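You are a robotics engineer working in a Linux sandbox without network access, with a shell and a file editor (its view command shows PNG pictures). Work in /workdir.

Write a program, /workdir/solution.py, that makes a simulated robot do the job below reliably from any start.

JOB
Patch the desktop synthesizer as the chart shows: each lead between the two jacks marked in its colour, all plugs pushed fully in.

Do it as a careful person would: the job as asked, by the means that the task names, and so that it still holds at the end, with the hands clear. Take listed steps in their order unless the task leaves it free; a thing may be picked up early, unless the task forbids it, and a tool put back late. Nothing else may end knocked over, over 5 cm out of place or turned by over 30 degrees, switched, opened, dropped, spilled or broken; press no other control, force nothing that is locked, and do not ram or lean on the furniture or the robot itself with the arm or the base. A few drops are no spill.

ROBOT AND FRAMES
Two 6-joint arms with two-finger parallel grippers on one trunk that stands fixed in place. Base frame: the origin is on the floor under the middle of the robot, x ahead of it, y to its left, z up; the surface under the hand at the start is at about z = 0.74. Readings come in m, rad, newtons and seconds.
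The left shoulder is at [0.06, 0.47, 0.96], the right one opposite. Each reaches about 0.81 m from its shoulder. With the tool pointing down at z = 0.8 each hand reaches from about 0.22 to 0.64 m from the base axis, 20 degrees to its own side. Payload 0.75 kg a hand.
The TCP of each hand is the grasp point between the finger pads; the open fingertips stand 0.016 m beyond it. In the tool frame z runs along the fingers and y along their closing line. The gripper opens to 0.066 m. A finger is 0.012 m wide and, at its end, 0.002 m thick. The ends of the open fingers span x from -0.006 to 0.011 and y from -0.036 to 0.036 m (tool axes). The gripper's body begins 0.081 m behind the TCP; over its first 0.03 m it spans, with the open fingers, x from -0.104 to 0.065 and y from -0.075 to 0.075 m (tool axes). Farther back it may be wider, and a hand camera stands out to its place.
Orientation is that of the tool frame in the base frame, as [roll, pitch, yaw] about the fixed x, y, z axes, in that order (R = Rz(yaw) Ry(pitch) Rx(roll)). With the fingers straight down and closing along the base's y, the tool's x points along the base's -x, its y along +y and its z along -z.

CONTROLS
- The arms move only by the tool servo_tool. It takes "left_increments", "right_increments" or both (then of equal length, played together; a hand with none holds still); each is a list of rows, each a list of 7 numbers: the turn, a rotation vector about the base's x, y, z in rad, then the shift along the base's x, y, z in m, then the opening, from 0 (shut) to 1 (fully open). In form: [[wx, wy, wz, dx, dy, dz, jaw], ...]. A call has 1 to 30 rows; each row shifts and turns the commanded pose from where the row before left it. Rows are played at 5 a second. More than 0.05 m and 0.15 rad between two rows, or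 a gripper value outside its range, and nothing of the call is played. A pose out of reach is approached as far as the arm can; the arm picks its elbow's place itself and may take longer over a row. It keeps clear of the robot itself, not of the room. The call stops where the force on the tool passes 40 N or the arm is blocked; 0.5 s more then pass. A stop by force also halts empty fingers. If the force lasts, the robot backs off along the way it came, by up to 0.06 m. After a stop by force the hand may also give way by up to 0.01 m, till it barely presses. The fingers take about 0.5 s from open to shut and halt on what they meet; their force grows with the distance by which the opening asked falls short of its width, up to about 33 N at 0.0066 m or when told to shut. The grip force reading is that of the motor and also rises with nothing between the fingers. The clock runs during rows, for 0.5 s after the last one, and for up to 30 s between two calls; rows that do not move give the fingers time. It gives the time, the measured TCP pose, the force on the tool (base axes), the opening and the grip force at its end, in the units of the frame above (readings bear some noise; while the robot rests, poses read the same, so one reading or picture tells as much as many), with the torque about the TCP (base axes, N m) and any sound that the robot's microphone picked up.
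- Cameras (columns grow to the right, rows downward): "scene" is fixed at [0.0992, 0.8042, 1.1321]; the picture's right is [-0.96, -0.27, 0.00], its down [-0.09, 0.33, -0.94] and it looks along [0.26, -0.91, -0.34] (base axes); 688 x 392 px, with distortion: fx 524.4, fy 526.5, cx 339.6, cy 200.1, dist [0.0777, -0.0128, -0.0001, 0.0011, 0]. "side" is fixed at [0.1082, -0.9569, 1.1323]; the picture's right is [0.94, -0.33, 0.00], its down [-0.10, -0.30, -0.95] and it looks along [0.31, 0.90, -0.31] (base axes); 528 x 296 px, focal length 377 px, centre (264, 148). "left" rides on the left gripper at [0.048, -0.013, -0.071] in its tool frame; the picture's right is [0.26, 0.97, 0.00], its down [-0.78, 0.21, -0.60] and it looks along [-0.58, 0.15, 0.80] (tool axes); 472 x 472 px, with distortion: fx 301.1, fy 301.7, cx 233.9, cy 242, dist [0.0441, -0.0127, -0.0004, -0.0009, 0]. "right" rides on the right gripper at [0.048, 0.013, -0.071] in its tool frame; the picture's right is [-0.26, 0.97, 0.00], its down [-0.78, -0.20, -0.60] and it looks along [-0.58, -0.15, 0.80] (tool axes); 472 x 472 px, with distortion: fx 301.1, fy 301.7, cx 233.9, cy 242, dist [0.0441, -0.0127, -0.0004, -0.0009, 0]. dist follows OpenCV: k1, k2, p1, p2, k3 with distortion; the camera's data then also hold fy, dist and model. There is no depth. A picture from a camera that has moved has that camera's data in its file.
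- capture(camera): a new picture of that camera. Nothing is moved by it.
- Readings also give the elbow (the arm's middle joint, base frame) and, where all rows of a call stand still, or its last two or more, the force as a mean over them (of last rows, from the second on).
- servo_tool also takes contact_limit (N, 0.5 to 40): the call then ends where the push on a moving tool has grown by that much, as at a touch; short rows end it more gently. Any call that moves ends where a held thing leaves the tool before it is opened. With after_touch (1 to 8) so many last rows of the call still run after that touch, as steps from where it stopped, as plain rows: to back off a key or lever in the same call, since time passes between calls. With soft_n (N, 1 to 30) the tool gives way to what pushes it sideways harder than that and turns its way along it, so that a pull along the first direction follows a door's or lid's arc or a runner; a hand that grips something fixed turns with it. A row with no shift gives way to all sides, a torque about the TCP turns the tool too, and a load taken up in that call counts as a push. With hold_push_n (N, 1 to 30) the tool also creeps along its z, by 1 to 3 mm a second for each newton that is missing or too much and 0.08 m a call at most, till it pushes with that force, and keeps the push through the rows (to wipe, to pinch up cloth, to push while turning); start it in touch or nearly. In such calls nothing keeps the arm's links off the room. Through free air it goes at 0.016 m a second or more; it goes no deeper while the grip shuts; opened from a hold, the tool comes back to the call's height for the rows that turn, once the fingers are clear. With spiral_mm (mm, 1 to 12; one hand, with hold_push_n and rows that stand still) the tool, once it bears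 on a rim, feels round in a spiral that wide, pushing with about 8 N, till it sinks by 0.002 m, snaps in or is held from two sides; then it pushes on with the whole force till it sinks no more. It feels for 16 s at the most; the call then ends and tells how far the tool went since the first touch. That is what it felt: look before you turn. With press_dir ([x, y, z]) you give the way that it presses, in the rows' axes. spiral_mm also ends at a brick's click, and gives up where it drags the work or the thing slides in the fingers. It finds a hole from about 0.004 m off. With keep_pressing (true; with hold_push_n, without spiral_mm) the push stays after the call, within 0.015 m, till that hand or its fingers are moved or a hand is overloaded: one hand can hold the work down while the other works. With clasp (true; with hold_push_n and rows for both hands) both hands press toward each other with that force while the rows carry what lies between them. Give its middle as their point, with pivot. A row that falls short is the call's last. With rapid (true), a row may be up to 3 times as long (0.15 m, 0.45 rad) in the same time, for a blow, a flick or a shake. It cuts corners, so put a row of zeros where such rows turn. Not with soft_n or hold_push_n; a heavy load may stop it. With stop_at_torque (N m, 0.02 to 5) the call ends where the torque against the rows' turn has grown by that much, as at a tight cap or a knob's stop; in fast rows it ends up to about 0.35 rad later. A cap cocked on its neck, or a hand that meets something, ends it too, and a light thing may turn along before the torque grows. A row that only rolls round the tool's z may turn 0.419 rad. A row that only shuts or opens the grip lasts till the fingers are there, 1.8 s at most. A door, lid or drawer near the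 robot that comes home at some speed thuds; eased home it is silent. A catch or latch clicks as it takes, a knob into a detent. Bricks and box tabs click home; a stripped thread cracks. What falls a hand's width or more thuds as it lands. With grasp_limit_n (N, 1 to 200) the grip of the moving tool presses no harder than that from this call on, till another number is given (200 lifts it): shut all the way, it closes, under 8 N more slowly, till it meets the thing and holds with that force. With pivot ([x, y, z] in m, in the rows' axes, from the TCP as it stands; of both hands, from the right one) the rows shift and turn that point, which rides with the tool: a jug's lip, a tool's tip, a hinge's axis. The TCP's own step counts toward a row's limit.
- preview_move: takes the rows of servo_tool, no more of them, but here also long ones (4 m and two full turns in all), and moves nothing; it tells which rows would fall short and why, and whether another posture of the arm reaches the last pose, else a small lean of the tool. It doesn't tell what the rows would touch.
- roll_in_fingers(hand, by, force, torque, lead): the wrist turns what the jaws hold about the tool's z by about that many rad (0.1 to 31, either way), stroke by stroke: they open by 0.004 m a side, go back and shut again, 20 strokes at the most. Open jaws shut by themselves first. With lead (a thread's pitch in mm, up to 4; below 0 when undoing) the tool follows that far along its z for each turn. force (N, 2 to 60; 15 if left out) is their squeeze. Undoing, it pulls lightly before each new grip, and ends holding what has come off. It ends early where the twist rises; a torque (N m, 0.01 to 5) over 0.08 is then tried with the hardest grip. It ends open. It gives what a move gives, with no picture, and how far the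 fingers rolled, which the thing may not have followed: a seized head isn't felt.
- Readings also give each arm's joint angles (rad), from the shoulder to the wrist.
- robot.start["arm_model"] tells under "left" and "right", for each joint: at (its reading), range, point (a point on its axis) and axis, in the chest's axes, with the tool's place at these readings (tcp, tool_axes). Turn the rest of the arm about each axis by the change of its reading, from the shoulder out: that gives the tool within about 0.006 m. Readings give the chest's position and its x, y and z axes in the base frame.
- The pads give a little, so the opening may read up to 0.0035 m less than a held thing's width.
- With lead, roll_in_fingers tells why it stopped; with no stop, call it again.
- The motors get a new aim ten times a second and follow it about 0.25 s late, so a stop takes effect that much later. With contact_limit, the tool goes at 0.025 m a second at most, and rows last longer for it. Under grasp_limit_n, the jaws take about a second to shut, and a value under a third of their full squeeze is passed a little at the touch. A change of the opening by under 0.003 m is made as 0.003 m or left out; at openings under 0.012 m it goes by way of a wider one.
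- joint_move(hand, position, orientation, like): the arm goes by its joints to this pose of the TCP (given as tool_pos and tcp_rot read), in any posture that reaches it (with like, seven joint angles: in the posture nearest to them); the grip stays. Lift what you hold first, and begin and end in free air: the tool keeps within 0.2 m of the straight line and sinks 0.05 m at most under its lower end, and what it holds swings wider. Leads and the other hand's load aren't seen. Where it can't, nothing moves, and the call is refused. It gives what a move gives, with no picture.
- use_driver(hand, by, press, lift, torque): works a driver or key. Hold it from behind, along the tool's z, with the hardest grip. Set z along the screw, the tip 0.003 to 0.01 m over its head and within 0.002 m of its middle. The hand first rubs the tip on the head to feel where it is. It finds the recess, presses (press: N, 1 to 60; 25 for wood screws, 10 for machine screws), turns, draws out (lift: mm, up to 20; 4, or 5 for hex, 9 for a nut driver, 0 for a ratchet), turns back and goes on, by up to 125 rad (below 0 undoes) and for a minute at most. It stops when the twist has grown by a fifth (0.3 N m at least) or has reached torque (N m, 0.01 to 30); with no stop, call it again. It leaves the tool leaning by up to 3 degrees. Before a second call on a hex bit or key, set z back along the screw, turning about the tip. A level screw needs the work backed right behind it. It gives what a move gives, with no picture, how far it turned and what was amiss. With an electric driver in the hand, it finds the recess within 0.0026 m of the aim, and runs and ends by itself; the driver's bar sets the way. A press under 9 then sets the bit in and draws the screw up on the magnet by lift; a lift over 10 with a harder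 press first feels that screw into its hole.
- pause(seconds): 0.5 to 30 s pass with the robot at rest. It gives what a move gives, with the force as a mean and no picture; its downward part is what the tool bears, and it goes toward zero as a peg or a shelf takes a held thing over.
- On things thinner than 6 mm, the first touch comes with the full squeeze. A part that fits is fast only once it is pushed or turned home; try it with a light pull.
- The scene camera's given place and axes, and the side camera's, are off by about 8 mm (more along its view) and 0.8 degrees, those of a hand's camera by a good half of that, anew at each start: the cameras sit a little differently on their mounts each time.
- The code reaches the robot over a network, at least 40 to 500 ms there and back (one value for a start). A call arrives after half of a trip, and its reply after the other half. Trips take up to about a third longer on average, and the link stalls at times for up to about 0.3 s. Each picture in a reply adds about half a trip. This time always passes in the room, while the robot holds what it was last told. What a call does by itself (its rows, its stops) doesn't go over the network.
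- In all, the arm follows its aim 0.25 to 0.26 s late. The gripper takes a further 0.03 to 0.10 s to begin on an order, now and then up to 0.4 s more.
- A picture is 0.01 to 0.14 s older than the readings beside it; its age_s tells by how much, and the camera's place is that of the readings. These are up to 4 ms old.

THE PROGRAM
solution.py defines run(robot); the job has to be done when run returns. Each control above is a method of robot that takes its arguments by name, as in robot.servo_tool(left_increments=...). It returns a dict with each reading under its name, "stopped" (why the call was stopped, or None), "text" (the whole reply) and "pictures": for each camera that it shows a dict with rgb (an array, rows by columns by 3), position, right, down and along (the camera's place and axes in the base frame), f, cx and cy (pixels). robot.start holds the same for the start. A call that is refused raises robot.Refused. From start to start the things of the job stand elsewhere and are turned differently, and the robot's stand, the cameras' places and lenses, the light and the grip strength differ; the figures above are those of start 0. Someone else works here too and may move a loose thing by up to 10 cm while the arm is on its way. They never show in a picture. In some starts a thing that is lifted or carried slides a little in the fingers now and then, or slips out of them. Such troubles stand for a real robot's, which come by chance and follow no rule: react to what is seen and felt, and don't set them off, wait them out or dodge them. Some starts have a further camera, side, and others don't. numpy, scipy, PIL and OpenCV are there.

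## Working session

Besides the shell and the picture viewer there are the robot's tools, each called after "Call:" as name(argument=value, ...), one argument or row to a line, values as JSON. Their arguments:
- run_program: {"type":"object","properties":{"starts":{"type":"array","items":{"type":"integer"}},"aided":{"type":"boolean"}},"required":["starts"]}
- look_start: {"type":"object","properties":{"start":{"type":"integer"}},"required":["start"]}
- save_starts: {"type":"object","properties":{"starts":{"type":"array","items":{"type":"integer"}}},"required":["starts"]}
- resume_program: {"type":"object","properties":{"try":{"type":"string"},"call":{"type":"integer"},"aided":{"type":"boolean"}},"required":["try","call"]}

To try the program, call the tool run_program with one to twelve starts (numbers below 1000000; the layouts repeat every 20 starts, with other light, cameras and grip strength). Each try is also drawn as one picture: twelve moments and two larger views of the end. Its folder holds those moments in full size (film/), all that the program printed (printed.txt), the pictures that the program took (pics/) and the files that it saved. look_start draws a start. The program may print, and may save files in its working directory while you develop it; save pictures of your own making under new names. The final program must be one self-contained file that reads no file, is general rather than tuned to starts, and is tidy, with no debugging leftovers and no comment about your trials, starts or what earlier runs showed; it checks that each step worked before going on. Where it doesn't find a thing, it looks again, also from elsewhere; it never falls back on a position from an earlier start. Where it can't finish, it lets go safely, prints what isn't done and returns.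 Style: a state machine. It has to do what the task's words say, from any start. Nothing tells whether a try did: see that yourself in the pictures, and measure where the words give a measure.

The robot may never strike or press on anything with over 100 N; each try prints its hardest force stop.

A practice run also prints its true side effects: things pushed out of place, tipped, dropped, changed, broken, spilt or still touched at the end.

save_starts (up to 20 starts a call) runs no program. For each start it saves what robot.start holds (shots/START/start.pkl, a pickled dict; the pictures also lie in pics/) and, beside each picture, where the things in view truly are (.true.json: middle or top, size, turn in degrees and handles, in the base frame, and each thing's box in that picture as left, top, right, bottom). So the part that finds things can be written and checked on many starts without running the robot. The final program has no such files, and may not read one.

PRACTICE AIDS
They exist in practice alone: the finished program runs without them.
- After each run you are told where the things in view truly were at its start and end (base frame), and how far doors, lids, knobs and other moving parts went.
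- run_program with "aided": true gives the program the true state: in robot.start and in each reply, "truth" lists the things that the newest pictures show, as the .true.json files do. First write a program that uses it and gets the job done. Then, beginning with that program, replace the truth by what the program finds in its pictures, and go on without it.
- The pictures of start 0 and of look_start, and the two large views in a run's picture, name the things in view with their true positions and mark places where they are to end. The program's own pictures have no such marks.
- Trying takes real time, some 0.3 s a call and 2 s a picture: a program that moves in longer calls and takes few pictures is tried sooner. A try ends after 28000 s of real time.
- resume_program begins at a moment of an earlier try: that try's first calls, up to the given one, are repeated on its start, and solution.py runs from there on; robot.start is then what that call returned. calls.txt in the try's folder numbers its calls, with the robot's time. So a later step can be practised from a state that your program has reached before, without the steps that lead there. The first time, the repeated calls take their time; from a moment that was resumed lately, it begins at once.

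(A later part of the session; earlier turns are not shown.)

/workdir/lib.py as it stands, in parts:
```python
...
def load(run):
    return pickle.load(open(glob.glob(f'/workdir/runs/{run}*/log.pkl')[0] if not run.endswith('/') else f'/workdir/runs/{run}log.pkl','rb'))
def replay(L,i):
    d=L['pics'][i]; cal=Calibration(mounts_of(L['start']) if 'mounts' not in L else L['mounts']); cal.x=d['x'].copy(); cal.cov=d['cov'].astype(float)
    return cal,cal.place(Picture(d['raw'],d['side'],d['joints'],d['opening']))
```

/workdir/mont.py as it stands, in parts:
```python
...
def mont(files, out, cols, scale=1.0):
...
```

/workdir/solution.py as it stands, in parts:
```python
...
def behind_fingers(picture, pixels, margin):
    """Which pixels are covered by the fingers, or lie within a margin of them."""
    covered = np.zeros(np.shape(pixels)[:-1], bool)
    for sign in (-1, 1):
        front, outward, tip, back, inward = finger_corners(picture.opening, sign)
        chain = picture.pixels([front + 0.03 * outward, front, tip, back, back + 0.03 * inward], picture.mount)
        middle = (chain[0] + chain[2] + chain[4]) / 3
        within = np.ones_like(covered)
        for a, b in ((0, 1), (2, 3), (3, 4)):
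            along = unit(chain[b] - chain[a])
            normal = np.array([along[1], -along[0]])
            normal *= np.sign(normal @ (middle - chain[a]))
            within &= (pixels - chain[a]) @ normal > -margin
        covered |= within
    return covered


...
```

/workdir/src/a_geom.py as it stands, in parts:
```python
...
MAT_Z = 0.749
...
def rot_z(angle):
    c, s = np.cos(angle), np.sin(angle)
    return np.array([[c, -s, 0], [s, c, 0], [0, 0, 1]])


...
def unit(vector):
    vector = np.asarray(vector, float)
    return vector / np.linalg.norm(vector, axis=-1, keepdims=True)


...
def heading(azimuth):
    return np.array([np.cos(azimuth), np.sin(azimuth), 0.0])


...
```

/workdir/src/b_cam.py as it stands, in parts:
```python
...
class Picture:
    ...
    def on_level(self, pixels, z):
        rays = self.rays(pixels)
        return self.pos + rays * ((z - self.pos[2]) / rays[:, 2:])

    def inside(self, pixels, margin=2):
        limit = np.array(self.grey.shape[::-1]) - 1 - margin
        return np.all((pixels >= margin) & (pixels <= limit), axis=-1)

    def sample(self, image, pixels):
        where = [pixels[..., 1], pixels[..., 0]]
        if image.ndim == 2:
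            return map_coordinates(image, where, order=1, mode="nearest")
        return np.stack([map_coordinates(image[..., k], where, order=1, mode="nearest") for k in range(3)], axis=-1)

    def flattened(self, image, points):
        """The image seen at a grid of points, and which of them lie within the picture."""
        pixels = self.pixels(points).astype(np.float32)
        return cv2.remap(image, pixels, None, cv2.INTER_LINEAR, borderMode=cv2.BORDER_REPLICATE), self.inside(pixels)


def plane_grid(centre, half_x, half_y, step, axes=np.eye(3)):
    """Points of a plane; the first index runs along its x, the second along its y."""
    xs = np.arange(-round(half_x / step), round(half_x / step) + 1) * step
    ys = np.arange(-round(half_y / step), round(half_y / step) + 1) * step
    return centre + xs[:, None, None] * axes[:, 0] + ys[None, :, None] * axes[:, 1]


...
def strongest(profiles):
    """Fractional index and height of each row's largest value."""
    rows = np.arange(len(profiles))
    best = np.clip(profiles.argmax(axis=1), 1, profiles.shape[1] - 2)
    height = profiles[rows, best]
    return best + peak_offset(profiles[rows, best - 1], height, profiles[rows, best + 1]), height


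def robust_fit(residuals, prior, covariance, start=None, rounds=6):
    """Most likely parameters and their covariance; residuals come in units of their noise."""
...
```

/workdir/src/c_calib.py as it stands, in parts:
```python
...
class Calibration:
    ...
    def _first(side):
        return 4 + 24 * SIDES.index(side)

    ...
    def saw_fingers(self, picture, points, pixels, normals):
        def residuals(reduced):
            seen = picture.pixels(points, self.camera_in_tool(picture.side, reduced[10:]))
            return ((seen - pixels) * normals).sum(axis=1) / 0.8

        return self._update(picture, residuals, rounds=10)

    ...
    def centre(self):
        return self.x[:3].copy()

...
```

```bash
cd /workdir && cat src/m_hand.py dev.py exp.py lib.py mk.sh mont.py t9.py t10.py
```

```text
# --------------------------------------------------------------------------
# Moving a hand
# --------------------------------------------------------------------------

FULL_OPENING = 0.066


class Hand:
    """One arm, moved in true poses: the calibration and the joints' friction are allowed for."""

    # How far each joint trails its command while it moves, in rad.
    TRAIL = np.array([0.004, 0.014, 0.009, 0.005, 0.004, 0.005])

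    LOW = np.array([-2.0, -1.2, 0.55, -2.7, 0.22, -2.9])
    HIGH = np.array([2.0, 1.15, 2.8, 2.7, 2.1, 2.9])

    def __init__(self, robot, side, calibration, readings):
        self.robot, self.side, self.calibration, self.readings = robot, side, calibration, readings
        self.trail = np.zeros(6)
        self.jaw = FULL_OPENING

    def reading(self, name):
        return np.array(self.readings[f"{self.side}_{name}"], float)

    @property
    def opening(self):
        return float(self.reading("opening"))

    def read_pose(self):
        return self.reading("tool_pos"), Rotation.from_euler("xyz", self.reading("tcp_rot")).as_matrix()

    @property
    def joints(self):
        """The joint angles; worked out from the pose, which is read more finely, where the two agree."""
        coarse = np.delete(self.reading("joint angles"), 2)
        fine = inverse(self.side, *self.read_pose())
        return fine if fine is not None and np.abs(fine - coarse).max() < 0.02 else coarse

    def pose(self):
        return self.calibration.true_pose(self.side, self.joints, *self.read_pose())

    def look(self):
        raw = self.robot.capture(camera=self.side)["pictures"][self.side]
        self.calibration.moved(self.side, self.joints)
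        return self.calibration.place(Picture(raw, self.side, self.joints, self.opening))

    def play(self, steps, **options):
        """Play rows of (turn, shift) at the present jaw setting; gives the last reply."""
        rows = [[float(value) for value in step] + [self.jaw / FULL_OPENING] for step in steps]
        for first in range(0, len(rows), 30):
            reply = self.robot.servo_tool(**{f"{self.side}_increments": rows[first:first + 30]}, **options)
            self.readings.update(reply)
            self.calibration.moved(self.side, self.joints)
            if reply["stopped"]:
                self.trail = np.zeros(6)
                break
        return reply

    def steps_through(self, poses):
        """Rows that take the tool through these true poses."""
        q = self.joints
        command = forward(self.side, q + self.trail)
        steps = []
        for pos, rot in poses:
            aim = self.calibration.read_joints(self.side, pos, rot)
            if aim is None:
                raise Trouble(f"the {self.side} hand can't reach {np.round(pos, 3)}")
            share = np.minimum(np.abs(aim - q) / 0.003, 1)
            self.trail = self.trail + share * (np.sign(aim - q) * self.TRAIL - self.trail)
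            q, before, command = aim, command, forward(self.side, aim + self.trail)
            step = np.concatenate([turn_between(before[1], command[1]), command[0] - before[0]])
            parts = int(max(np.linalg.norm(step[:3]) / 0.145, np.linalg.norm(step[3:]) / 0.048)) + 1
            steps += [step / parts] * parts
        return steps

    def move(self, *waypoints, pace=0.025, **options):
        """Go through true poses along straight lines; pace is the distance per row."""
        poses, here = [], self.pose()
        for waypoint in waypoints:
            poses += between(here, waypoint, pace)
            here = waypoint
        return self.play(self.steps_through(poses) + [np.zeros(6)], **options)

    def set_jaw(self, width, **options):
        self.jaw = width
        return self.play([np.zeros(6)] * 2, **options)

    def pose_to_see(self, target, rot, distance, row=130):
        """Tool pose that has a point in the middle of a row of the camera's picture."""
        mount_pos, mount_rot = self.calibration.camera_in_tool(self.side)
        sight = mount_rot @ unit([0.0, (row - 240) / 300, 1.0])
        return target - rot @ (mount_pos + distance * sight), rot

    def reaches(self, pose):
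        """Whether the arm takes a pose well away from its limits and from a stretched wrist."""
        q = self.calibration.read_joints(self.side, *pose)
        return q is not None and bool(np.all((q > self.LOW) & (q < self.HIGH)))

    def view_of(self, target, azimuth, lean, distance, row=130):
        """The reachable pose nearest to the wished one from which the camera sees a point."""
        outward = np.arctan2(*(target - shoulder(self.side))[1::-1])
        changes = itertools.product(np.arange(0, 1.1, 0.1), np.arange(0, 1.1, 0.25))
        for more, share in sorted(changes, key=lambda change: change[0] + 0.3 * change[1]):
            pose = self.pose_to_see(target, leaning(azimuth + share * wrap(outward - azimuth), lean + more), distance, row)
            if self.reaches(pose):
                return pose
        raise Trouble(f"the {self.side} hand can't get a view of {np.round(target, 2)}")


def azimuth_of(rot):
    return np.arctan2(-rot[0, 1], rot[1, 1])


def between(start, end, pace):
    """Poses from start to end: the place moves straight, azimuth and lean change evenly."""
    swing = wrap(azimuth_of(end[1]) - azimuth_of(start[1]))
    first, last = (rot_z(-azimuth_of(rot)) @ rot for _, rot in (start, end))
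    tilt = turn_between(first, last)
    count = int(max(np.linalg.norm(end[0] - start[0]) / pace, np.hypot(swing, np.linalg.norm(tilt)) / (4.5 * pace))) + 1
    return [(start[0] + share * (end[0] - start[0]),
             rot_z(azimuth_of(start[1]) + share * swing) @ turn(share * tilt) @ first)
            for share in np.arange(1, count + 1) / count]


class Trouble(Exception):
    """A step could not be done."""


import pickle as _pk, traceback as _tb, time as _time
np.set_printoptions(precision=4, suppress=True, linewidth=200)
_OUT=open('out.txt','w'); _CALLS=[]; _PICS=[]; _T=[0]
def note(*a):
    print(f'[{len(_CALLS)} p{len(_PICS)-1} t{_T[0]}]',*a,file=_OUT,flush=True)
class Spy:
    def __init__(s,r): s.r=r; s.start=r.start; s.Refused=r.Refused
    def __getattr__(s,n):
        def f(**k):
            rep=getattr(s.r,n)(**k); _T[0]=rep.get('time',_T[0])
            _CALLS.append((n,k,{a:b for a,b in rep.items() if a!='pictures'})); s.last=rep
            if n=='capture': s.raw=rep['pictures'][k['camera']]; s.truth=rep.get('truth')
            if rep.get('stopped'): note('STOP',rep['stopped'])
            return rep
        return f
_look=Hand.look
def _spied(self):
    p=_look(self); c=self.calibration
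    _PICS.append(dict(raw=self.robot.raw,side=self.side,joints=p.joints,opening=p.opening,x=c.x.copy(),cov=c.cov.astype(np.float32),call=len(_CALLS),truth=self.robot.truth,tag=_TAG[0])); return p
_TAG=['']
Hand.look=_spied
def dump(robot,**more):
    _pk.dump(dict(start=robot.start,calls=_CALLS,pics=_PICS,**more),open('log.pkl','wb'))
def setup(robot):
    readings=dict(robot.start); m={}
    for side in SIDES:
        p=Picture(readings['pictures'][side]); R=Rotation.from_euler('xyz',readings[side+'_tcp_rot']).as_matrix(); m[side]=(R.T@(p.pos-readings[side+'_tool_pos']),R.T@p.rot)
    cal=Calibration(m)
    return cal,{s:Hand(robot,s,cal,readings) for s in SIDES}
def run(robot):
    robot=Spy(robot)
    try:
        cal,H=setup(robot)
        def park(side): H[side].move((np.array([0.30,-0.36*INWARD[side],1.0]),leaning(0,0)))
        def go(h,pose):
            h.move(pose); p,R=h.pose(); note(h.side,'err',((p-pose[0])*1000).round(1),np.degrees(turn_between(pose[1],R)).round(1))
        park('right'); found=False
        for side in SIDES:
            h=H[side]; s=INWARD[side]
            for dx,dy in ((0,0),(-.08,0),(.06,0),(0,-.08),(0,.08)):
                tgt=(cal.centre if found else np.array([0.42,0,PANEL_Z]))+[dx,dy-0.06*s,0]
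                go(h,h.view_of(tgt,-0.26*s,0.1,0.30,150)); _TAG[0]='locate'
                j=locate_panel(cal,h.look()); note('locate',len(j),cal.x[:4])
                if len(j)>=5: found=True; break
            for az,lean,d in ((0.3,0.55,0.24),):
                go(h,h.view_of(cal.from_panel([0,-0.05*s,0]),az*s,lean,d,100)); _TAG[0]='cal'
                note('track',len(track_panel(cal,h.look())))
            if side==('left' if cal.centre[1]>0 else 'right'):
                go(h,h.view_of(cal.from_panel([0.236,0,0.085]),-0.1*s,0.9,0.33,115)); _TAG[0]='chart'; h.look()
            go(h,h.view_of(cal.from_panel([-0.03,-0.15*s,0]),0,-0.45,0.2,150)); _TAG[0]='cal'
            note('track',len(track_panel(cal,h.look())))
            go(h,h.view_of(cal.from_panel([-0.115,-0.28*s,-0.036]),0,-0.5,0.22,150)); _TAG[0]='plugs'; h.look()
            go(h,h.view_of(cal.from_panel([-0.115,-0.28*s,-0.036]),0,-0.7,0.15,150))
            for w in (0.066,0.03,0.014):
                h.set_jaw(w); _TAG[0]='fingers'; h.look()
            h.jaw=FULL_OPENING
            park(side)
    except Exception: note(_tb.format_exc()); print(_tb.format_exc())
    dump(robot)
import glob,pickle
for _f in sorted(glob.glob('/workdir/src/[a-y]_*.py')): exec(compile(open(_f).read(),_f,'exec'))
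np.set_printoptions(precision=4, suppress=True, linewidth=170)
from mont import mont
def rpy(r): return Rotation.from_euler('xyz', r).as_matrix()
def q6(r,side): return np.delete(np.array(r[side+'_joint angles']),2)
def mounts_of(st):
    m={}
    for side in SIDES:
        p=Picture(st['pictures'][side]); R=rpy(st[side+'_tcp_rot']); m[side]=(R.T@(p.pos-st[side+'_tool_pos']),R.T@p.rot)
    return m
def pic_of(cal,raw,r,side):
    p=Picture(raw,side,q6(r,side),r[side+'_opening']); cal.moved(side,p.joints); return cal.place(p)
def load(run):
    return pickle.load(open(glob.glob(f'/workdir/runs/{run}*/log.pkl')[0] if not run.endswith('/') else f'/workdir/runs/{run}log.pkl','rb'))
def replay(L,i):
    d=L['pics'][i]; cal=Calibration(mounts_of(L['start']) if 'mounts' not in L else L['mounts']); cal.x=d['x'].copy(); cal.cov=d['cov'].astype(float)
    return cal,cal.place(Picture(d['raw'],d['side'],d['joints'],d['opening']))
cat src/[a-y]_*.py dev.py exp.py > solution.py
import sys, cv2, numpy as np
def mont(files, out, cols, scale=1.0):
    ims=[cv2.imread(f) if isinstance(f,str) else f for f in files]
    ims=[i for i in ims if i is not None]
    if scale!=1: ims=[cv2.resize(i,None,fx=scale,fy=scale,interpolation=cv2.INTER_AREA if scale<1 else cv2.INTER_CUBIC) for i in ims]
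    h=max(i.shape[0] for i in ims); w=max(i.shape[1] for i in ims)
    rows=(len(ims)+cols-1)//cols
    M=np.zeros((rows*h,cols*w,3),np.uint8)
    for k,i in enumerate(ims):
        M[(k//cols)*h:(k//cols)*h+i.shape[0],(k%cols)*w:(k%cols)*w+i.shape[1]]=i
    cv2.imwrite(out,M)
if __name__=='__main__':
    mont(sys.argv[4:],sys.argv[1],int(sys.argv[2]),float(sys.argv[3]))
from lib import *
import scipy.sparse as sp
from scipy.optimize import least_squares
def edges(m,g):
    xa,xb,t,a1,b1,s,gg,zt,toe=m; zt=.016; t=.002; gg=0; P=[];T=[];I=[]; g=g+gg
    for sg in (-1,1):
        A=np.array([xa,sg*(g+t),zt]); d=np.array([a1,sg*b1,-1])
        for u in np.linspace(.002,.02,9): P.append(A+u*d); T.append(d); I.append([-1,0,0])
        for u in np.linspace(.2,.8,5): P.append([xa+(xb-xa)*u,sg*g,zt]); T.append([1,0,0]); I.append([0,sg,-1])
        d=np.array([-s,sg*toe,-1])
        for u in np.linspace(.003,.035,9): P.append(np.array([xb,sg*g,zt])+u*d); T.append(d); I.append([0,sg,0])
    return np.array(P),np.array(T,float),np.array(I,float)
V=[];n=0;ims=[]
for run in ['005_start0/']+[f'006_start{s}/' for s in (2,4,11,13,15,8)]:
    L=load(run); M=mounts_of(L['start'])
    for i,d in enumerate(L['pics']):
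        if d['tag'] in('fingers','plugs'):
            cal,p=replay(L,i); p.m=M[p.side]; p.key=n+(p.side=='right'); p.G=cv2.GaussianBlur(np.log(p.grey+15),(0,0),1.0)
            if p.opening>.02: V.append(p)
    n+=2
def pr(v,mt,X): return v.pixels(X,(v.m[0]+mt[:3],turn(mt[3:])@v.m[1]))
def geo(v,mt,m):
    P,T,I=edges(m,v.opening/2); u=pr(v,mt,P); t=unit(pr(v,mt,P+T*1e-4)-u)
    n=np.c_[t[:,1],-t[:,0]]; n*=-np.sign(((pr(v,mt,P+I*1e-4)-u)*n).sum(1))[:,None]; return u,n
m=np.array([.007,-.003,.002,.28,.25,.17,0,.017,.03]); M=np.zeros((n,6))
for it in range(6):
    obs=[]
    for v in V:
        u,nn=geo(v,M[v.key],m)
        if it<3:
            gr=np.mgrid[-30:31,-30:31].reshape(2,-1).T
            for h in (slice(0,23),slice(23,46)):
                q=u[h][None]+gr[:,None]; sc=np.clip(v.sample(v.G,q+2*nn[h])-v.sample(v.G,q-2*nn[h]),-.1,.3).sum(1); u[h]+=gr[sc.argmax()]
        Ln=[8,6,4,4,3,3][it]; k=np.arange(-Ln,Ln+.1,.25); q=u[:,None]+k[None,:,None]*nn[:,None]
        E=np.exp(v.G); d=v.sample(E,q+nn[:,None])-v.sample(E,q-nn[:,None]); j=d.argmax(1)
        obs.append((u+k[j][:,None]*nn,nn,(d.max(1)>6)*1.))
    def res(x):
        MM=x[9:].reshape(-1,6); PP={o:edges(x[:9],o/2)[0] for o in set(v.opening for v in V)}
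        return np.concatenate([((pr(v,MM[v.key],PP[v.opening])-o[0])*o[1]).sum(1)*o[2] for v,o in zip(V,obs)]+[(MM/np.r_[[.003]*3,[.006]*3]).ravel()])
    r=least_squares(res,np.r_[m,M.ravel()],loss='soft_l1',f_scale=.5,x_scale='jac',max_nfev=25); m=r.x[:9]; M=r.x[9:].reshape(-1,6)
    print(m,np.median(abs(r.fun)),M.mean(0)*1000,M.std(0)*1000)
print((M*1000).round(1))
for v in V[19:35:2]:
    im=cv2.resize(v.rgb[110:330,60:410,::-1].astype(np.uint8),None,fx=1.3,fy=1.3)
    for q in geo(v,M[v.key],m)[0]: cv2.circle(im,tuple(np.round((q-[60,110]+.5)*1.3-.5).astype(int)),1,(0,0,255),-1)
    ims.append(im)
mont(ims,'v/a.png',4)
from lib import *
import json,collections
C=collections.defaultdict(list)
for s in range(20):
    st=pickle.load(open(f'shots/{s}/start.pkl','rb'))
    for side in SIDES:
        cal=Calibration(mounts_of(st)); p=pic_of(cal,st['pictures'][side],st,side)
        for t in json.load(open(f'shots/{s}/pics/000_{side}.true.json'))['things']:
            if 'plug' not in t['name']: continue
            b=t['box']
            if min(b)<3 or max(b)>468: continue
            u=int((b[0]+b[2])/2); v=int((b[1]+b[3])/2)
            if behind_fingers(p,np.array([u,v]),25): continue
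            C[t['name'].split()[0]].append(np.median(p.rgb[v-1:v+2,u-1:u+2].reshape(-1,3),axis=0))
            C['mat'].append(np.median(p.rgb[max(b[1]-20,0):b[1],b[0]:b[2]].reshape(-1,3),axis=0))
for k,v in C.items():
    h=cv2.cvtColor(np.array(v,np.float32)[None]/255,cv2.COLOR_RGB2HSV)[0]
    if k=='red': h[:,0]=(h[:,0]+180)%360-180
    print(k,len(v),*[np.percentile(h[:,i],[0,10,50,90,100]).round(2) for i in range(3)])
ims=[]
for run in ['005_start0/']+[f'006_start{s}/' for s in (2,4,11,13,15,8)]:
    L=load(run)
    for i,d in enumerate(L['pics']):
        if d['tag']=='chart':
            cal,p=replay(L,i); g=plane_grid(cal.from_panel([0.236,0,0.085]),.1,.21,.001,rot_z(cal.yaw)@rot_y(-1.04))
            ims.append(p.flattened(p.rgb,g)[0][::-1,::-1,::-1].astype(np.uint8))
mont(ims,'v/a.png',3)
```

```bash
cd /workdir && sed -i "s/b=t\['box'\]/b=t.get('box')\n            if not b: continue/" t10.py && python3 t10.py && python3 -c "
import json;d=json.load(open('shots/0/pics/000_scene.true.json'));print(json.dumps(d)[:1500])"
```

```text
yellow 38 [41.86 43.19 45.37 47.85 52.11] [0.72 0.75 0.79 0.82 0.83] [0.62 0.7  0.84 0.97 1.  ]
mat 171 [ 24.62  27.1   30.    33.53 102.86] [0.07 0.24 0.32 0.39 0.42] [0.18 0.33 0.4  0.49 0.6 ]
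orange 36 [22.2  23.06 24.15 26.35 29.84] [0.71 0.74 0.78 0.81 0.82] [0.62 0.74 0.86 0.98 1.  ]
green 33 [123.87 124.67 130.99 137.79 147.41] [0.5  0.51 0.54 0.57 0.67] [0.3  0.39 0.49 0.55 0.63]
red 33 [-0.68  1.62  3.13  4.47  5.29] [0.59 0.67 0.71 0.75 0.77] [0.43 0.58 0.69 0.77 0.81]
white 31 [  0.    33.1   41.67 185.   200.  ] [0.   0.01 0.08 0.16 0.24] [0.68 0.75 0.89 1.   1.  ]
{"time_s": 0.0, "things": [{"name": "green patch lead", "centre": [0.356, 0.277, 0.751], "corners": [[0.247, 0.257, 0.755], [0.452, 0.265, 0.751], [0.449, 0.291, 0.751], [0.247, 0.292, 0.755]], "top_z": 0.755, "box": [180, 310, 336, 351]}, {"name": "green patch plug", "centre": [0.225, 0.292, 0.755], "size": [0.012, 0.012, 0.048], "yaw": -89.0, "tilt": 90, "foot_top_z": [0.749, 0.761], "box": [328, 345, 368, 358]}, {"name": "green patch plug", "centre": [0.225, 0.257, 0.755], "size": [0.012, 0.012, 0.048], "yaw": -89.0, "tilt": 90, "foot_top_z": [0.749, 0.761], "box": [336, 329, 373, 341]}, {"name": "red patch lead", "centre": [0.357, 0.207, 0.751], "corners": [[0.249, 0.187, 0.755], [0.449, 0.193, 0.751], [0.452, 0.222, 0.751], [0.248, 0.222, 0.755]], "top_z": 0.755, "box": [206, 285, 349, 319]}, {"name": "red patch plug", "centre": [0.226, 0.222, 0.755], "size": [0.012, 0.012, 0.048], "yaw": -89.0, "tilt": 90, "foot_top_z": [0.749, 0.761], "box": [343, 314, 379, 326]}, {"name": "red patch plug", "centre": [0.227, 0.187, 0.755], "size": [0.012, 0.012, 0.048], "yaw": -89.0, "tilt": 90, "foot_top_z": [0.749, 0.761], "box": [349, 301, 383, 312]}, {"name": "white patch lead", "centre": [0.358, 0.137, 0.751], "corners": [[0.25, 0.117, 0.755], [0.455, 0.125, 0.751], [0.452, 0.151, 0.751], [0.249, 0.152, 0.755]], "top_z": 0.755, "box": [228, 264, 360, 293]}, {"name": "white patch plug", "centre":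 [0.227, 0.152, 0.755], "size": [0.012, 0.012, 0.048], "yaw": -89.0, "tilt": 90, "foot_
```

View /workdir/v/a.png

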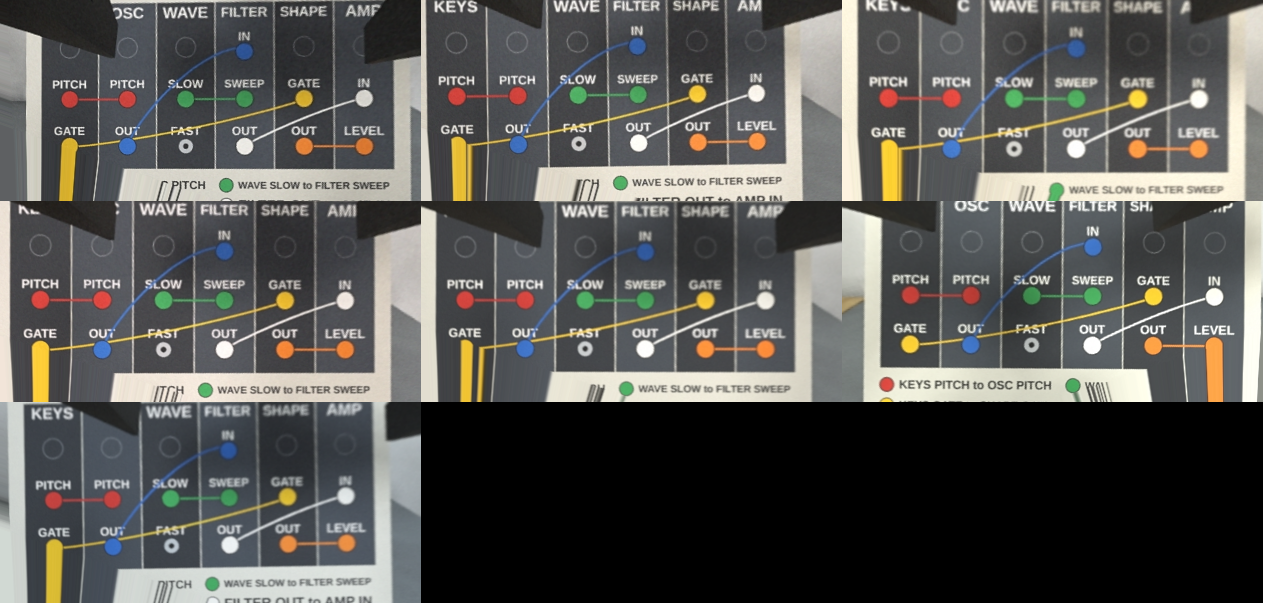

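View /workdir/start0/pics/000_scene.png

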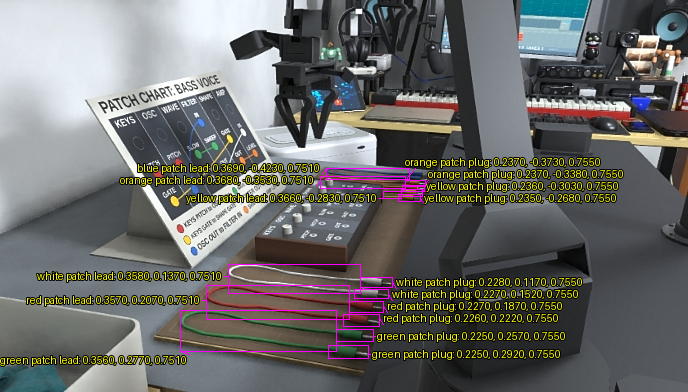

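```bash
cd /workdir && cat > t11.py <<'E'
from lib import *
ims=[]
for run in ['005_start0/','006_start2/','006_start13/']:
    L=load(run)
    for i,d in enumerate(L['pics']):
        if d['tag']=='fingers' and d['opening']>.06:
            cal,p=replay(L,i); ims.append(p.rgb[:,:,::-1].astype(np.uint8))
mont(ims,'v/a.png',3,1.0)
E
python3 t11.py
```

```text
(no output)
```

View /workdir/v/a.png

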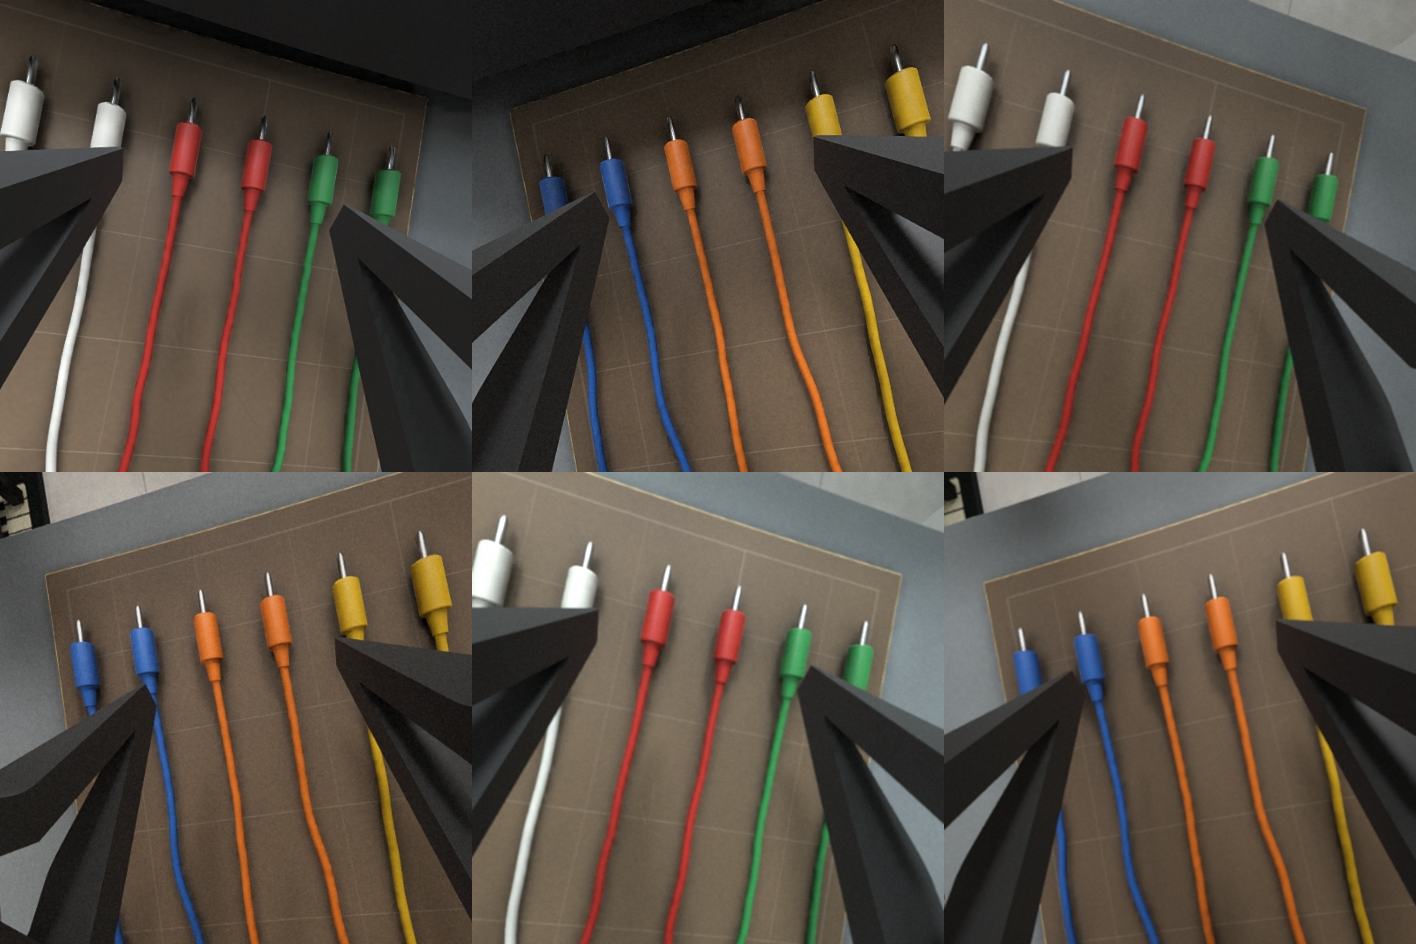

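```bash
cd /workdir && cat > src/e_fingers.py <<'E'


# --------------------------------------------------------------------------
# Seeing the fingers
# --------------------------------------------------------------------------

# A fingertip in tool axes: its two corners, its thickness, and how it widens toward the hand.
TIP_FRONT, TIP_BACK, TIP_Z, TIP_THICKNESS = 0.0072, -0.0026, 0.016, 0.002
FRONT_SLOPE, OUTER_SLOPE, BACK_SLOPE, INNER_SLOPE = 0.217, 0.413, 0.346, 0.093


def finger_edges(opening, sign):
    """The three edges of a finger's outline as its hand's camera sees it: start, run, way inward."""
    inner = sign * opening / 2
    return [(np.array([TIP_FRONT, inner + sign * TIP_THICKNESS, TIP_Z]),
             0.02 * np.array([FRONT_SLOPE, sign * OUTER_SLOPE, -1.0]), np.array([-1.0, 0.0, 0.0])),
            (np.array([TIP_FRONT, inner, TIP_Z]),
             np.array([TIP_BACK - TIP_FRONT, 0.0, 0.0]), np.array([0.0, sign, -1.0])),
            (np.array([TIP_BACK, inner, TIP_Z]),
             0.035 * np.array([-BACK_SLOPE, sign * INNER_SLOPE, -1.0]), np.array([0.0, sign, 0.0]))]


def edge_pixels(picture, points, runs, inward, pose=None):
    """Pixels of points on an outline, and the outline's outward normals there."""
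    pixels = picture.pixels(points, pose)
    along = unit(picture.pixels(points + 1e-4 * unit(runs), pose) - pixels + 1e-9)
    normals = np.column_stack([along[:, 1], -along[:, 0]])
    within = picture.pixels(points + 1e-4 * inward, pose) - pixels
    return pixels, normals * -np.sign((within * normals).sum(axis=1))[:, None]


def find_edges(picture, image, pixels, normals, reach):
    """The steepest rise of an image along each normal: its pixel and its height."""
    offsets = np.arange(-reach - 1, reach + 1.01, 0.5)
    profiles = picture.sample(image, pixels[:, None] + offsets[None, :, None] * normals[:, None])
    index, height = strongest(profiles[:, 4:] - profiles[:, :-4])
    return pixels + (0.5 * index - reach)[:, None] * normals, height * picture.inside(pixels)


def behind_fingers(picture, pixels, margin):
    """Which pixels are covered by the fingers, or lie within a margin of them."""
    covered = np.zeros(np.shape(pixels)[:-1], bool)
    for sign in (-1, 1):
        starts, runs, inward = map(np.array, zip(*finger_edges(picture.opening, sign)))
        middles, normals = edge_pixels(picture, starts + runs / 2, runs, inward, picture.mount)
        covered |= (((pixels[..., None, :] - middles) * normals).sum(axis=-1) < margin).all(axis=-1)
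    return covered


def measure_fingers(calibration, picture):
    """Correct the camera's mount with the dark fingers' outline against a lighter ground."""
    samples = [(start + share * run, run, inward) for sign in (-1, 1)
               for start, run, inward in finger_edges(picture.opening, sign)
               for share in np.linspace(0.15, 0.85, 8)]
    points, runs, inward = map(np.array, zip(*samples))
    pixels, normals = edge_pixels(picture, points, runs, inward, picture.mount)
    smooth = cv2.GaussianBlur(picture.grey, (0, 0), 1.0)
    shifts = np.mgrid[-30:31, -30:31].reshape(2, -1).T
    for finger in np.split(np.arange(len(points)), 2):
        trial = pixels[finger] + shifts[:, None]
        outer, inner = (picture.sample(smooth, trial + way * normals[finger]) + 15 for way in (2, -2))
        pixels[finger] += shifts[np.clip(np.log(outer / inner), -0.1, 0.3).sum(axis=1).argmax()]
    pixels, heights = find_edges(picture, smooth, pixels, normals, 4)
    good = heights > 6
    if good.sum() < 30:
        return False
    return np.median(np.abs(calibration.saw_fingers(picture, points[good], pixels[good], normals[good]))) < 1
E
cat > src/f_plugs.py <<'E'


# --------------------------------------------------------------------------
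# Seeing the plugs
# --------------------------------------------------------------------------

HUES = {"red": 3, "orange": 24, "yellow": 46, "green": 131, "blue": 218}
COLOURS = [*HUES, "white"]

# A plug along its axis, from the barrel's middle toward the pin.
BARREL_RADIUS, BARREL_HALF = 0.006, 0.011
PIN_RADIUS, PIN_TIP = 0.00175, 0.025
SLEEVE_END, SLEEVE_RADII = -0.023, (0.0042, 0.0026)
LYING_Z = MAT_Z + BARREL_RADIUS


def colour_share(picture, colour):
    """How much each pixel looks like a lead of this colour, from 0 to 1."""
    smooth = cv2.GaussianBlur(picture.rgb, (0, 0), 0.6)
    high, low = smooth.max(axis=2), smooth.min(axis=2)
    saturation = (high - low) / (high + 10)
    if colour == "white":
        return np.clip((low - 70) / 90, 0, 1) * np.clip((0.42 - saturation) / 0.12, 0, 1)
    hue = cv2.cvtColor(smooth, cv2.COLOR_RGB2HSV)[..., 0]
    off = np.abs((hue - HUES[colour] + 180) % 360 - 180)
    warm = HUES[colour] < 90
    match = np.clip(((13 if warm else 50) - off) / (5 if warm else 20), 0, 1)
    return match * np.clip((saturation - (0.38 if warm else 0.2)) / 0.25, 0, 1)


def plug_pattern(step):
    """Points round a lying plug, x toward its pin, weighted by whether they should have its colour."""
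    grid = plane_grid(np.zeros(3), 0.024, 0.011, step).reshape(-1, 3)
    x, y = grid[:, 0], np.abs(grid[:, 1])
    barrel = (np.abs(x) < BARREL_HALF) & (y < BARREL_RADIUS)
    sleeve = (x <= -BARREL_HALF) & (y < 0.003)
    flank = ((y > BARREL_RADIUS + 0.001) & (x < BARREL_HALF)) | ((x < -0.014) & (y > 0.005))
    front = (x > BARREL_HALF + 0.001) & (x < 0.02) & (y < BARREL_RADIUS)
    weights = sum(weight * part / part.sum() for weight, part in ((0.75, barrel), (0.25, sleeve), (-0.6, flank), (-0.4, front)))
    return grid[weights != 0], weights[weights != 0]


def find_lying_plugs(picture, colour, centre, half, z=LYING_Z):
    """Plugs of a colour that lie at a height near a place: (score, middle, axis), the clearest first."""
    step = 0.001
    points = plane_grid(np.array([centre[0], centre[1], z]), half, half, step)
    flat, seen = picture.flattened(colour_share(picture, colour), points)
    flat = flat * seen
    thick = cv2.distanceTransform((flat > 0.5).astype(np.uint8), cv2.DIST_L2, 3)
    count, labels, stats, middles = cv2.connectedComponentsWithStats((thick > 4).astype(np.uint8))
    pattern, weights = plug_pattern(0.0015)
    found = []
    for label in range(1, count):
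        if stats[label, cv2.CC_STAT_AREA] > 500:
            continue
        best = (0.0, middles[label][::-1], 0.0)
        for angles, reach, stride in ((np.arange(0, 6.28, 0.2), 6, 3), (np.arange(-0.15, 0.16, 0.05), 2, 1)):
            shifts = best[1] + np.mgrid[-reach:reach + 1:stride, -reach:reach + 1:stride].reshape(2, -1).T
            for angle in best[2] + angles:
                where = shifts[:, None] + (pattern @ rot_z(angle).T)[:, :2] / step
                scores = map_coordinates(flat, where.transpose(2, 0, 1), order=1) @ weights
                if scores.max() > best[0]:
                    best = (scores.max(), shifts[scores.argmax()], angle)
        if best[0] > 0.5:
            found.append((best[0], points[0, 0] + step * np.append(best[1], 0), heading(best[2])))
    return sorted(found, key=lambda plug: -plug[0])


def plug_outline(middle, axis, eye):
    """Points on the outline of a plug's coloured part, the outline's runs and its ways inward."""
    height = (eye - middle) @ axis
    toward = eye - middle - height * axis
    distance = np.linalg.norm(toward)
    toward = toward / distance
    side = np.cross(axis, toward)
    samples = []
    for sign in (-1, 1):
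        levels = [(s, BARREL_RADIUS) for s in np.linspace(-0.009, 0.009, 10)]
        levels += [(s, np.interp(s, (SLEEVE_END, -BARREL_HALF), SLEEVE_RADII[::-1])) for s in np.linspace(-0.022, -0.015, 4)]
        for s, radius in levels:
            sine = min(radius / distance, 0.9)
            spoke = sign * np.sqrt(1 - sine ** 2) * side + sine * toward
            samples.append((middle + s * axis + radius * spoke, axis, -spoke))
        facing = 1 if height < BARREL_HALF else -1
        for angle in np.linspace(0.55, 1.15, 4):
            spoke = sign * np.cos(angle) * side + facing * np.sin(angle) * toward
            samples.append((middle + BARREL_HALF * axis + BARREL_RADIUS * spoke, np.cross(axis, spoke), -axis))
    return map(np.array, zip(*samples))


def fit_plug(pictures, colour, middle, axis, spread):
    """Fit a plug's outline to pictures; spread is the covariance of its middle and of its axis.

    Gives the middle, the axis and the share of the outline that was seen where it should be.
    """
    images = [-colour_share(picture, colour) for picture in pictures]

    def pose(x):
        return middle + x[:3], unit(axis + x[3:])

    def outline(picture, x):
        return edge_pixels(picture, *plug_outline(*pose(x), picture.pos))

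    x = np.zeros(6)
    for reach in (10, 5, 3):
        edges = []
        for picture, image in zip(pictures, images):
            pixels, normals = outline(picture, x)
            found, heights = find_edges(picture, image, pixels, normals, reach)
            free = ~behind_fingers(picture, pixels, 3)
            edges.append((found, normals, free & (heights > 0.15), free))

        def residuals(trial):
            return np.concatenate([((picture.pixels(next(plug_outline(*pose(trial), picture.pos))) - found) * normals).sum(axis=1)[good]
                                   for picture, (found, normals, good, _) in zip(pictures, edges)]) / (0.25 * reach)

        x, _ = robust_fit(residuals, np.zeros(6), spread, start=x, rounds=3)
    return *pose(x), (np.abs(residuals(x)) < 2).sum() / max(sum(free.sum() for *_, free in edges), 12)
E
cat > t12.py <<'E'
from lib import *
import time
ims=[]
def draw(im,p,m,a,sc,o):
    for q in edge_pixels(p,*plug_outline(m,a,p.pos))[0]: cv2.circle(im,tuple(np.round((q-o+.5)*sc-.5).astype(int)),1,(255,0,255),-1)
    cv2.circle(im,tuple(np.round((p.pixels(m+PIN_TIP*a)-o+.5)*sc-.5).astype(int)),2,(0,255,0),-1)
for run in ['005_start0/','006_start2/','006_start13/']:
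    L=load(run)
    for i,d in enumerate(L['pics']):
        if d['tag']=='fingers' and d['opening']>.06:
            cal,p=replay(L,i); t=time.time(); ok=measure_fingers(cal,p)
            print(ok,cal.x[cal._first(p.side)+12:][:6]*1000,time.time()-t)
            o=np.array([90,50]); im=cv2.resize(p.rgb[50:250,90:420,::-1].astype(np.uint8),None,fx=2,fy=2,interpolation=cv2.INTER_CUBIC)
            for c in COLOURS:
                for sc,m,a in find_lying_plugs(p,c,p.on_level([p.centre],LYING_Z)[0],.15):
                    m2,a2,q=fit_plug([p],c,m,a,np.diag(np.array([.003,.003,.01,.1,.1,.001])**2))
                    T=[t for t in d['truth'] if t['name']==c+' patch plug'] if d['truth'] else []
                    e=min([np.array(t['centre'])-m2 for t in T],key=np.linalg.norm) if T else 0
                    print('  ',c,round(sc,2),m,((m2-m)*1000).round(1),a2,round(q,2),np.round(e*1000,1))
                    draw(im,p,m2,a2,2,o)
            print(time.time()-t)
            ims.append(im)
mont(ims,'v/a.png',2,1.0)
E
python3 t12.py
```

```text
True [ -5.4871   0.6682   4.5718  -1.6595   3.4982 -14.9765] 0.018795251846313477
   red 0.9 [0.2291 0.2174 0.755 ] [-2.2  1.2 -7.2] [-0.9989 -0.0478 -0.    ] 1.0 [-0.9  3.4  7.2]
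   red 0.89 [0.2302 0.1839 0.755 ] [-2.2 -0.8 -8.1] [-0.9986 -0.052  -0.    ] 1.0 [-1.1  3.9  8.1]
   green 0.97 [0.227  0.2512 0.755 ] [ -3.3   4.4 -10.7] [-0.9994 -0.0337 -0.    ] 1.0 [ 1.3  1.4 10.7]
   green 0.79 [0.2253 0.2848 0.755 ] [ -3.3   7.3 -11.2] [-0.9994 -0.0335 -0.    ] 1.0 [ 3.  -0.1 11.2]
   white 0.83 [0.2317 0.1149 0.755 ] [ -6.1 -12.  -21.3] [-1.     -0.0028 -0.    ] 0.74 [ 2.4 14.1 21.3]
   white 0.64 [0.2312 0.1488 0.755 ] [  0.2  -2.9 -11.3] [ 0.9988  0.0491 -0.    ] 0.5 [-4.4  6.1 11.3]
0.5459849834442139
True [-6.8853 -0.214   2.2034  5.5306 -3.426  11.6099] 0.018184900283813477
   orange 0.98 [ 0.2434 -0.3659  0.755 ] [2.3 0.2 1.3] [-0.9995 -0.0314 -0.    ] 1.0 [-8.7 -7.3 -1.3]
   orange 0.98 [ 0.2434 -0.3315  0.755 ] [ 1.2 -0.2  0.4] [-0.9999 -0.0169 -0.    ] 1.0 [-7.6 -6.3 -0.4]
   yellow 0.86 [ 0.2412 -0.2624  0.755 ] [ 1.6 -0.1 -0.1] [-1.     -0.0044 -0.    ] 1.0 [-7.8 -5.5  0.1]
   yellow 0.61 [ 0.2397 -0.2969  0.755 ] [ 4.  -0.4  0.3] [-1.     -0.0007 -0.    ] 1.0 [-7.7 -5.7 -0.3]
   blue 0.99 [ 0.2443 -0.4004  0.755 ] [-0.7 -2.5 -5.7] [-0.9993 -0.0368 -0.    ] 1.0 0
   blue 0.58 [ 0.2437 -0.4346  0.755 ] [ 0.2 -4.5 -7.4] [-0.9987 -0.0505 -0.    ] 1.0 0
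0.5355024337768555
True [ -3.0675   0.249   -2.0991  -6.3431   1.8815 -13.8524] 0.01729416847229004
   red 0.92 [0.3382 0.2214 0.755 ] [-3.  -0.6 -9.1] [-1.      0.0027 -0.    ] 1.0 [2.8 5.2 9.1]
   red 0.92 [0.3392 0.255  0.755 ] [-3.2  1.5 -8.9] [-0.9999  0.0102 -0.    ] 1.0 [3.  4.5 8.9]
   green 0.97 [0.339  0.2884 0.755 ] [ -3.1   4.2 -10.4] [-0.9998  0.0198 -0.    ] 1.0 [ 3.1  3.4 10.4]
   green 0.74 [0.3408 0.3214 0.755 ] [ -3.7   6.7 -10.6] [ 0.9997 -0.0249  0.    ] 0.73 [ 2.9  2.9 10.6]
   white 0.84 [0.3359 0.1519 0.755 ] [ -5.8  -8.6 -16.6] [-1.     -0.0024 -0.    ] 0.92 [ 7.8 12.7 16.6]
   white 0.83 [0.3378 0.1866 0.755 ] [-3.2 -2.5 -9.7] [1.     0.0083 0.    ] 0.69 [3.4 6.9 9.7]
0.5113663673400879
True [ 5.0172 -1.1954 -5.7866  0.4452 -0.7069  0.4914] 0.01617741584777832
   orange 0.99 [ 0.3288 -0.2954  0.755 ] [ 0.7 -0.1 -0.6] [-0.9995  0.0315 -0.    ] 1.0 [ 2.4 -3.4  0.6]
   orange 0.99 [ 0.3272 -0.3294  0.755 ] [ 1.5  0.2 -0.2] [-0.9997  0.0263 -0.    ] 1.0 [ 3.3 -4.8  0.2]
   yellow 0.99 [ 0.3304 -0.2278  0.755 ] [ 0.5  0.8 -1.7] [-0.9988  0.0488 -0.    ] 1.0 [ 2.1 -2.   1.7]
   yellow 0.87 [ 0.3288 -0.2617  0.755 ] [ 0.9  0.6 -2.2] [-0.9995  0.0315 -0.    ] 1.0 [ 3.3 -3.   2.2]
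   yellow 0.78 [ 0.3473 -0.2289  0.755 ] [ 0.2  0.5 -5.3] [ 0.9421 -0.3352 -0.    ] 0.37 [-14.4  -0.6   5.3]
   blue 0.99 [ 0.3257 -0.3964  0.755 ] [-2.1 -4.8 -7.6] [-0.9999  0.0124 -0.    ] 1.0 0
   blue 0.98 [ 0.3264 -0.3631  0.755 ] [-1.7 -3.  -7.6] [-0.9999  0.016  -0.    ] 1.0 0
   white 0.53 [ 0.2403 -0.3454  0.755 ] [-1.7 -0.2 -0.2] [-0.1532  0.9882  0.    ] 0.25 [ 99.4 501.6   0.2]
0.6629579067230225
True [ -5.9818   0.0108  -0.6296  -7.6855   3.2181 -18.8351] 0.017148494720458984
   red 0.92 [0.3846 0.2071 0.755 ] [ -3.5   2.1 -11.2] [-1.     -0.0053 -0.    ] 1.0 [ 2.9  1.8 11.2]
   red 0.91 [0.3853 0.1738 0.755 ] [ -3.7  -0.7 -10.3] [-0.9999 -0.0127 -0.    ] 1.0 [ 3.4  2.9 10.3]
   green 0.98 [0.3849 0.2403 0.755 ] [ -3.8   5.1 -11.5] [-0.9999  0.0124 -0.    ] 1.0 [ 2.9  0.6 11.5]
   green 0.67 [0.3829 0.2738 0.755 ] [  0.1   6.8 -10.6] [ 0.9994 -0.0351  0.    ] 0.72 [ 1.1  0.4 10.6]
   white 0.78 [0.3868 0.1055 0.755 ] [-0.   1.6  4. ] [ 0.9983  0.0586 -0.    ] 0.34 [-1.8 -1.1 -4. ]
   white 0.6 [0.3829 0.1392 0.755 ] [ 0.1 -1.1 -5.1] [0.9961 0.0877 0.    ] 0.73 [2.1 2.9 5.1]
   white 0.55 [0.4531 0.3227 0.755 ] [0. 0. 0.] [0.4976 0.8674 0.    ] 0.0 [ -68.1 -181.7    0. ]
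0.5597302913665771
True [-2.6535  0.3764 -3.8511  4.4806  4.2826 -4.7468] 0.017684221267700195
   orange 1.0 [ 0.3845 -0.3782  0.755 ] [1.5 0.3 0.8] [-1.     -0.0063 -0.    ] 1.0 [ 4.1 -6.1 -0.8]
   orange 0.99 [ 0.3845 -0.3444  0.755 ] [ 0.6  0.1 -0.9] [-1.     -0.0017 -0.    ] 1.0 [ 4.9 -4.7  0.9]
   yellow 0.9 [ 0.3828 -0.2769  0.755 ] [ 1.4  1.  -1.8] [-0.9999  0.0121 -0.    ] 1.0 [ 4.7 -3.   1.8]
   yellow 0.66 [ 0.3831 -0.3103  0.755 ] [ 1.1  0.6 -2.5] [-1.      0.0034 -0.    ] 1.0 [ 5.7 -4.2  2.5]
   blue 0.99 [ 0.3845 -0.412   0.755 ] [-1.1 -2.3 -5.8] [-0.9998 -0.0193 -0.    ] 1.0 0
   blue 0.71 [ 0.3837 -0.4459  0.755 ] [-0.8 -4.5 -7.3] [-0.9995 -0.0316 -0.    ] 1.0 0
   white 0.75 [ 0.2813 -0.4438  0.755 ] [-1.3 -1.7 -6.1] [-0.1715 -0.9852 -0.    ] 0.39 [105.  551.5   6.1]
   white 0.51 [ 0.4584 -0.4956  0.755 ] [0. 0. 0.] [ 0.5953 -0.8035  0.    ] 0.0 [-73.4 601.6   0. ]
0.6246371269226074
```

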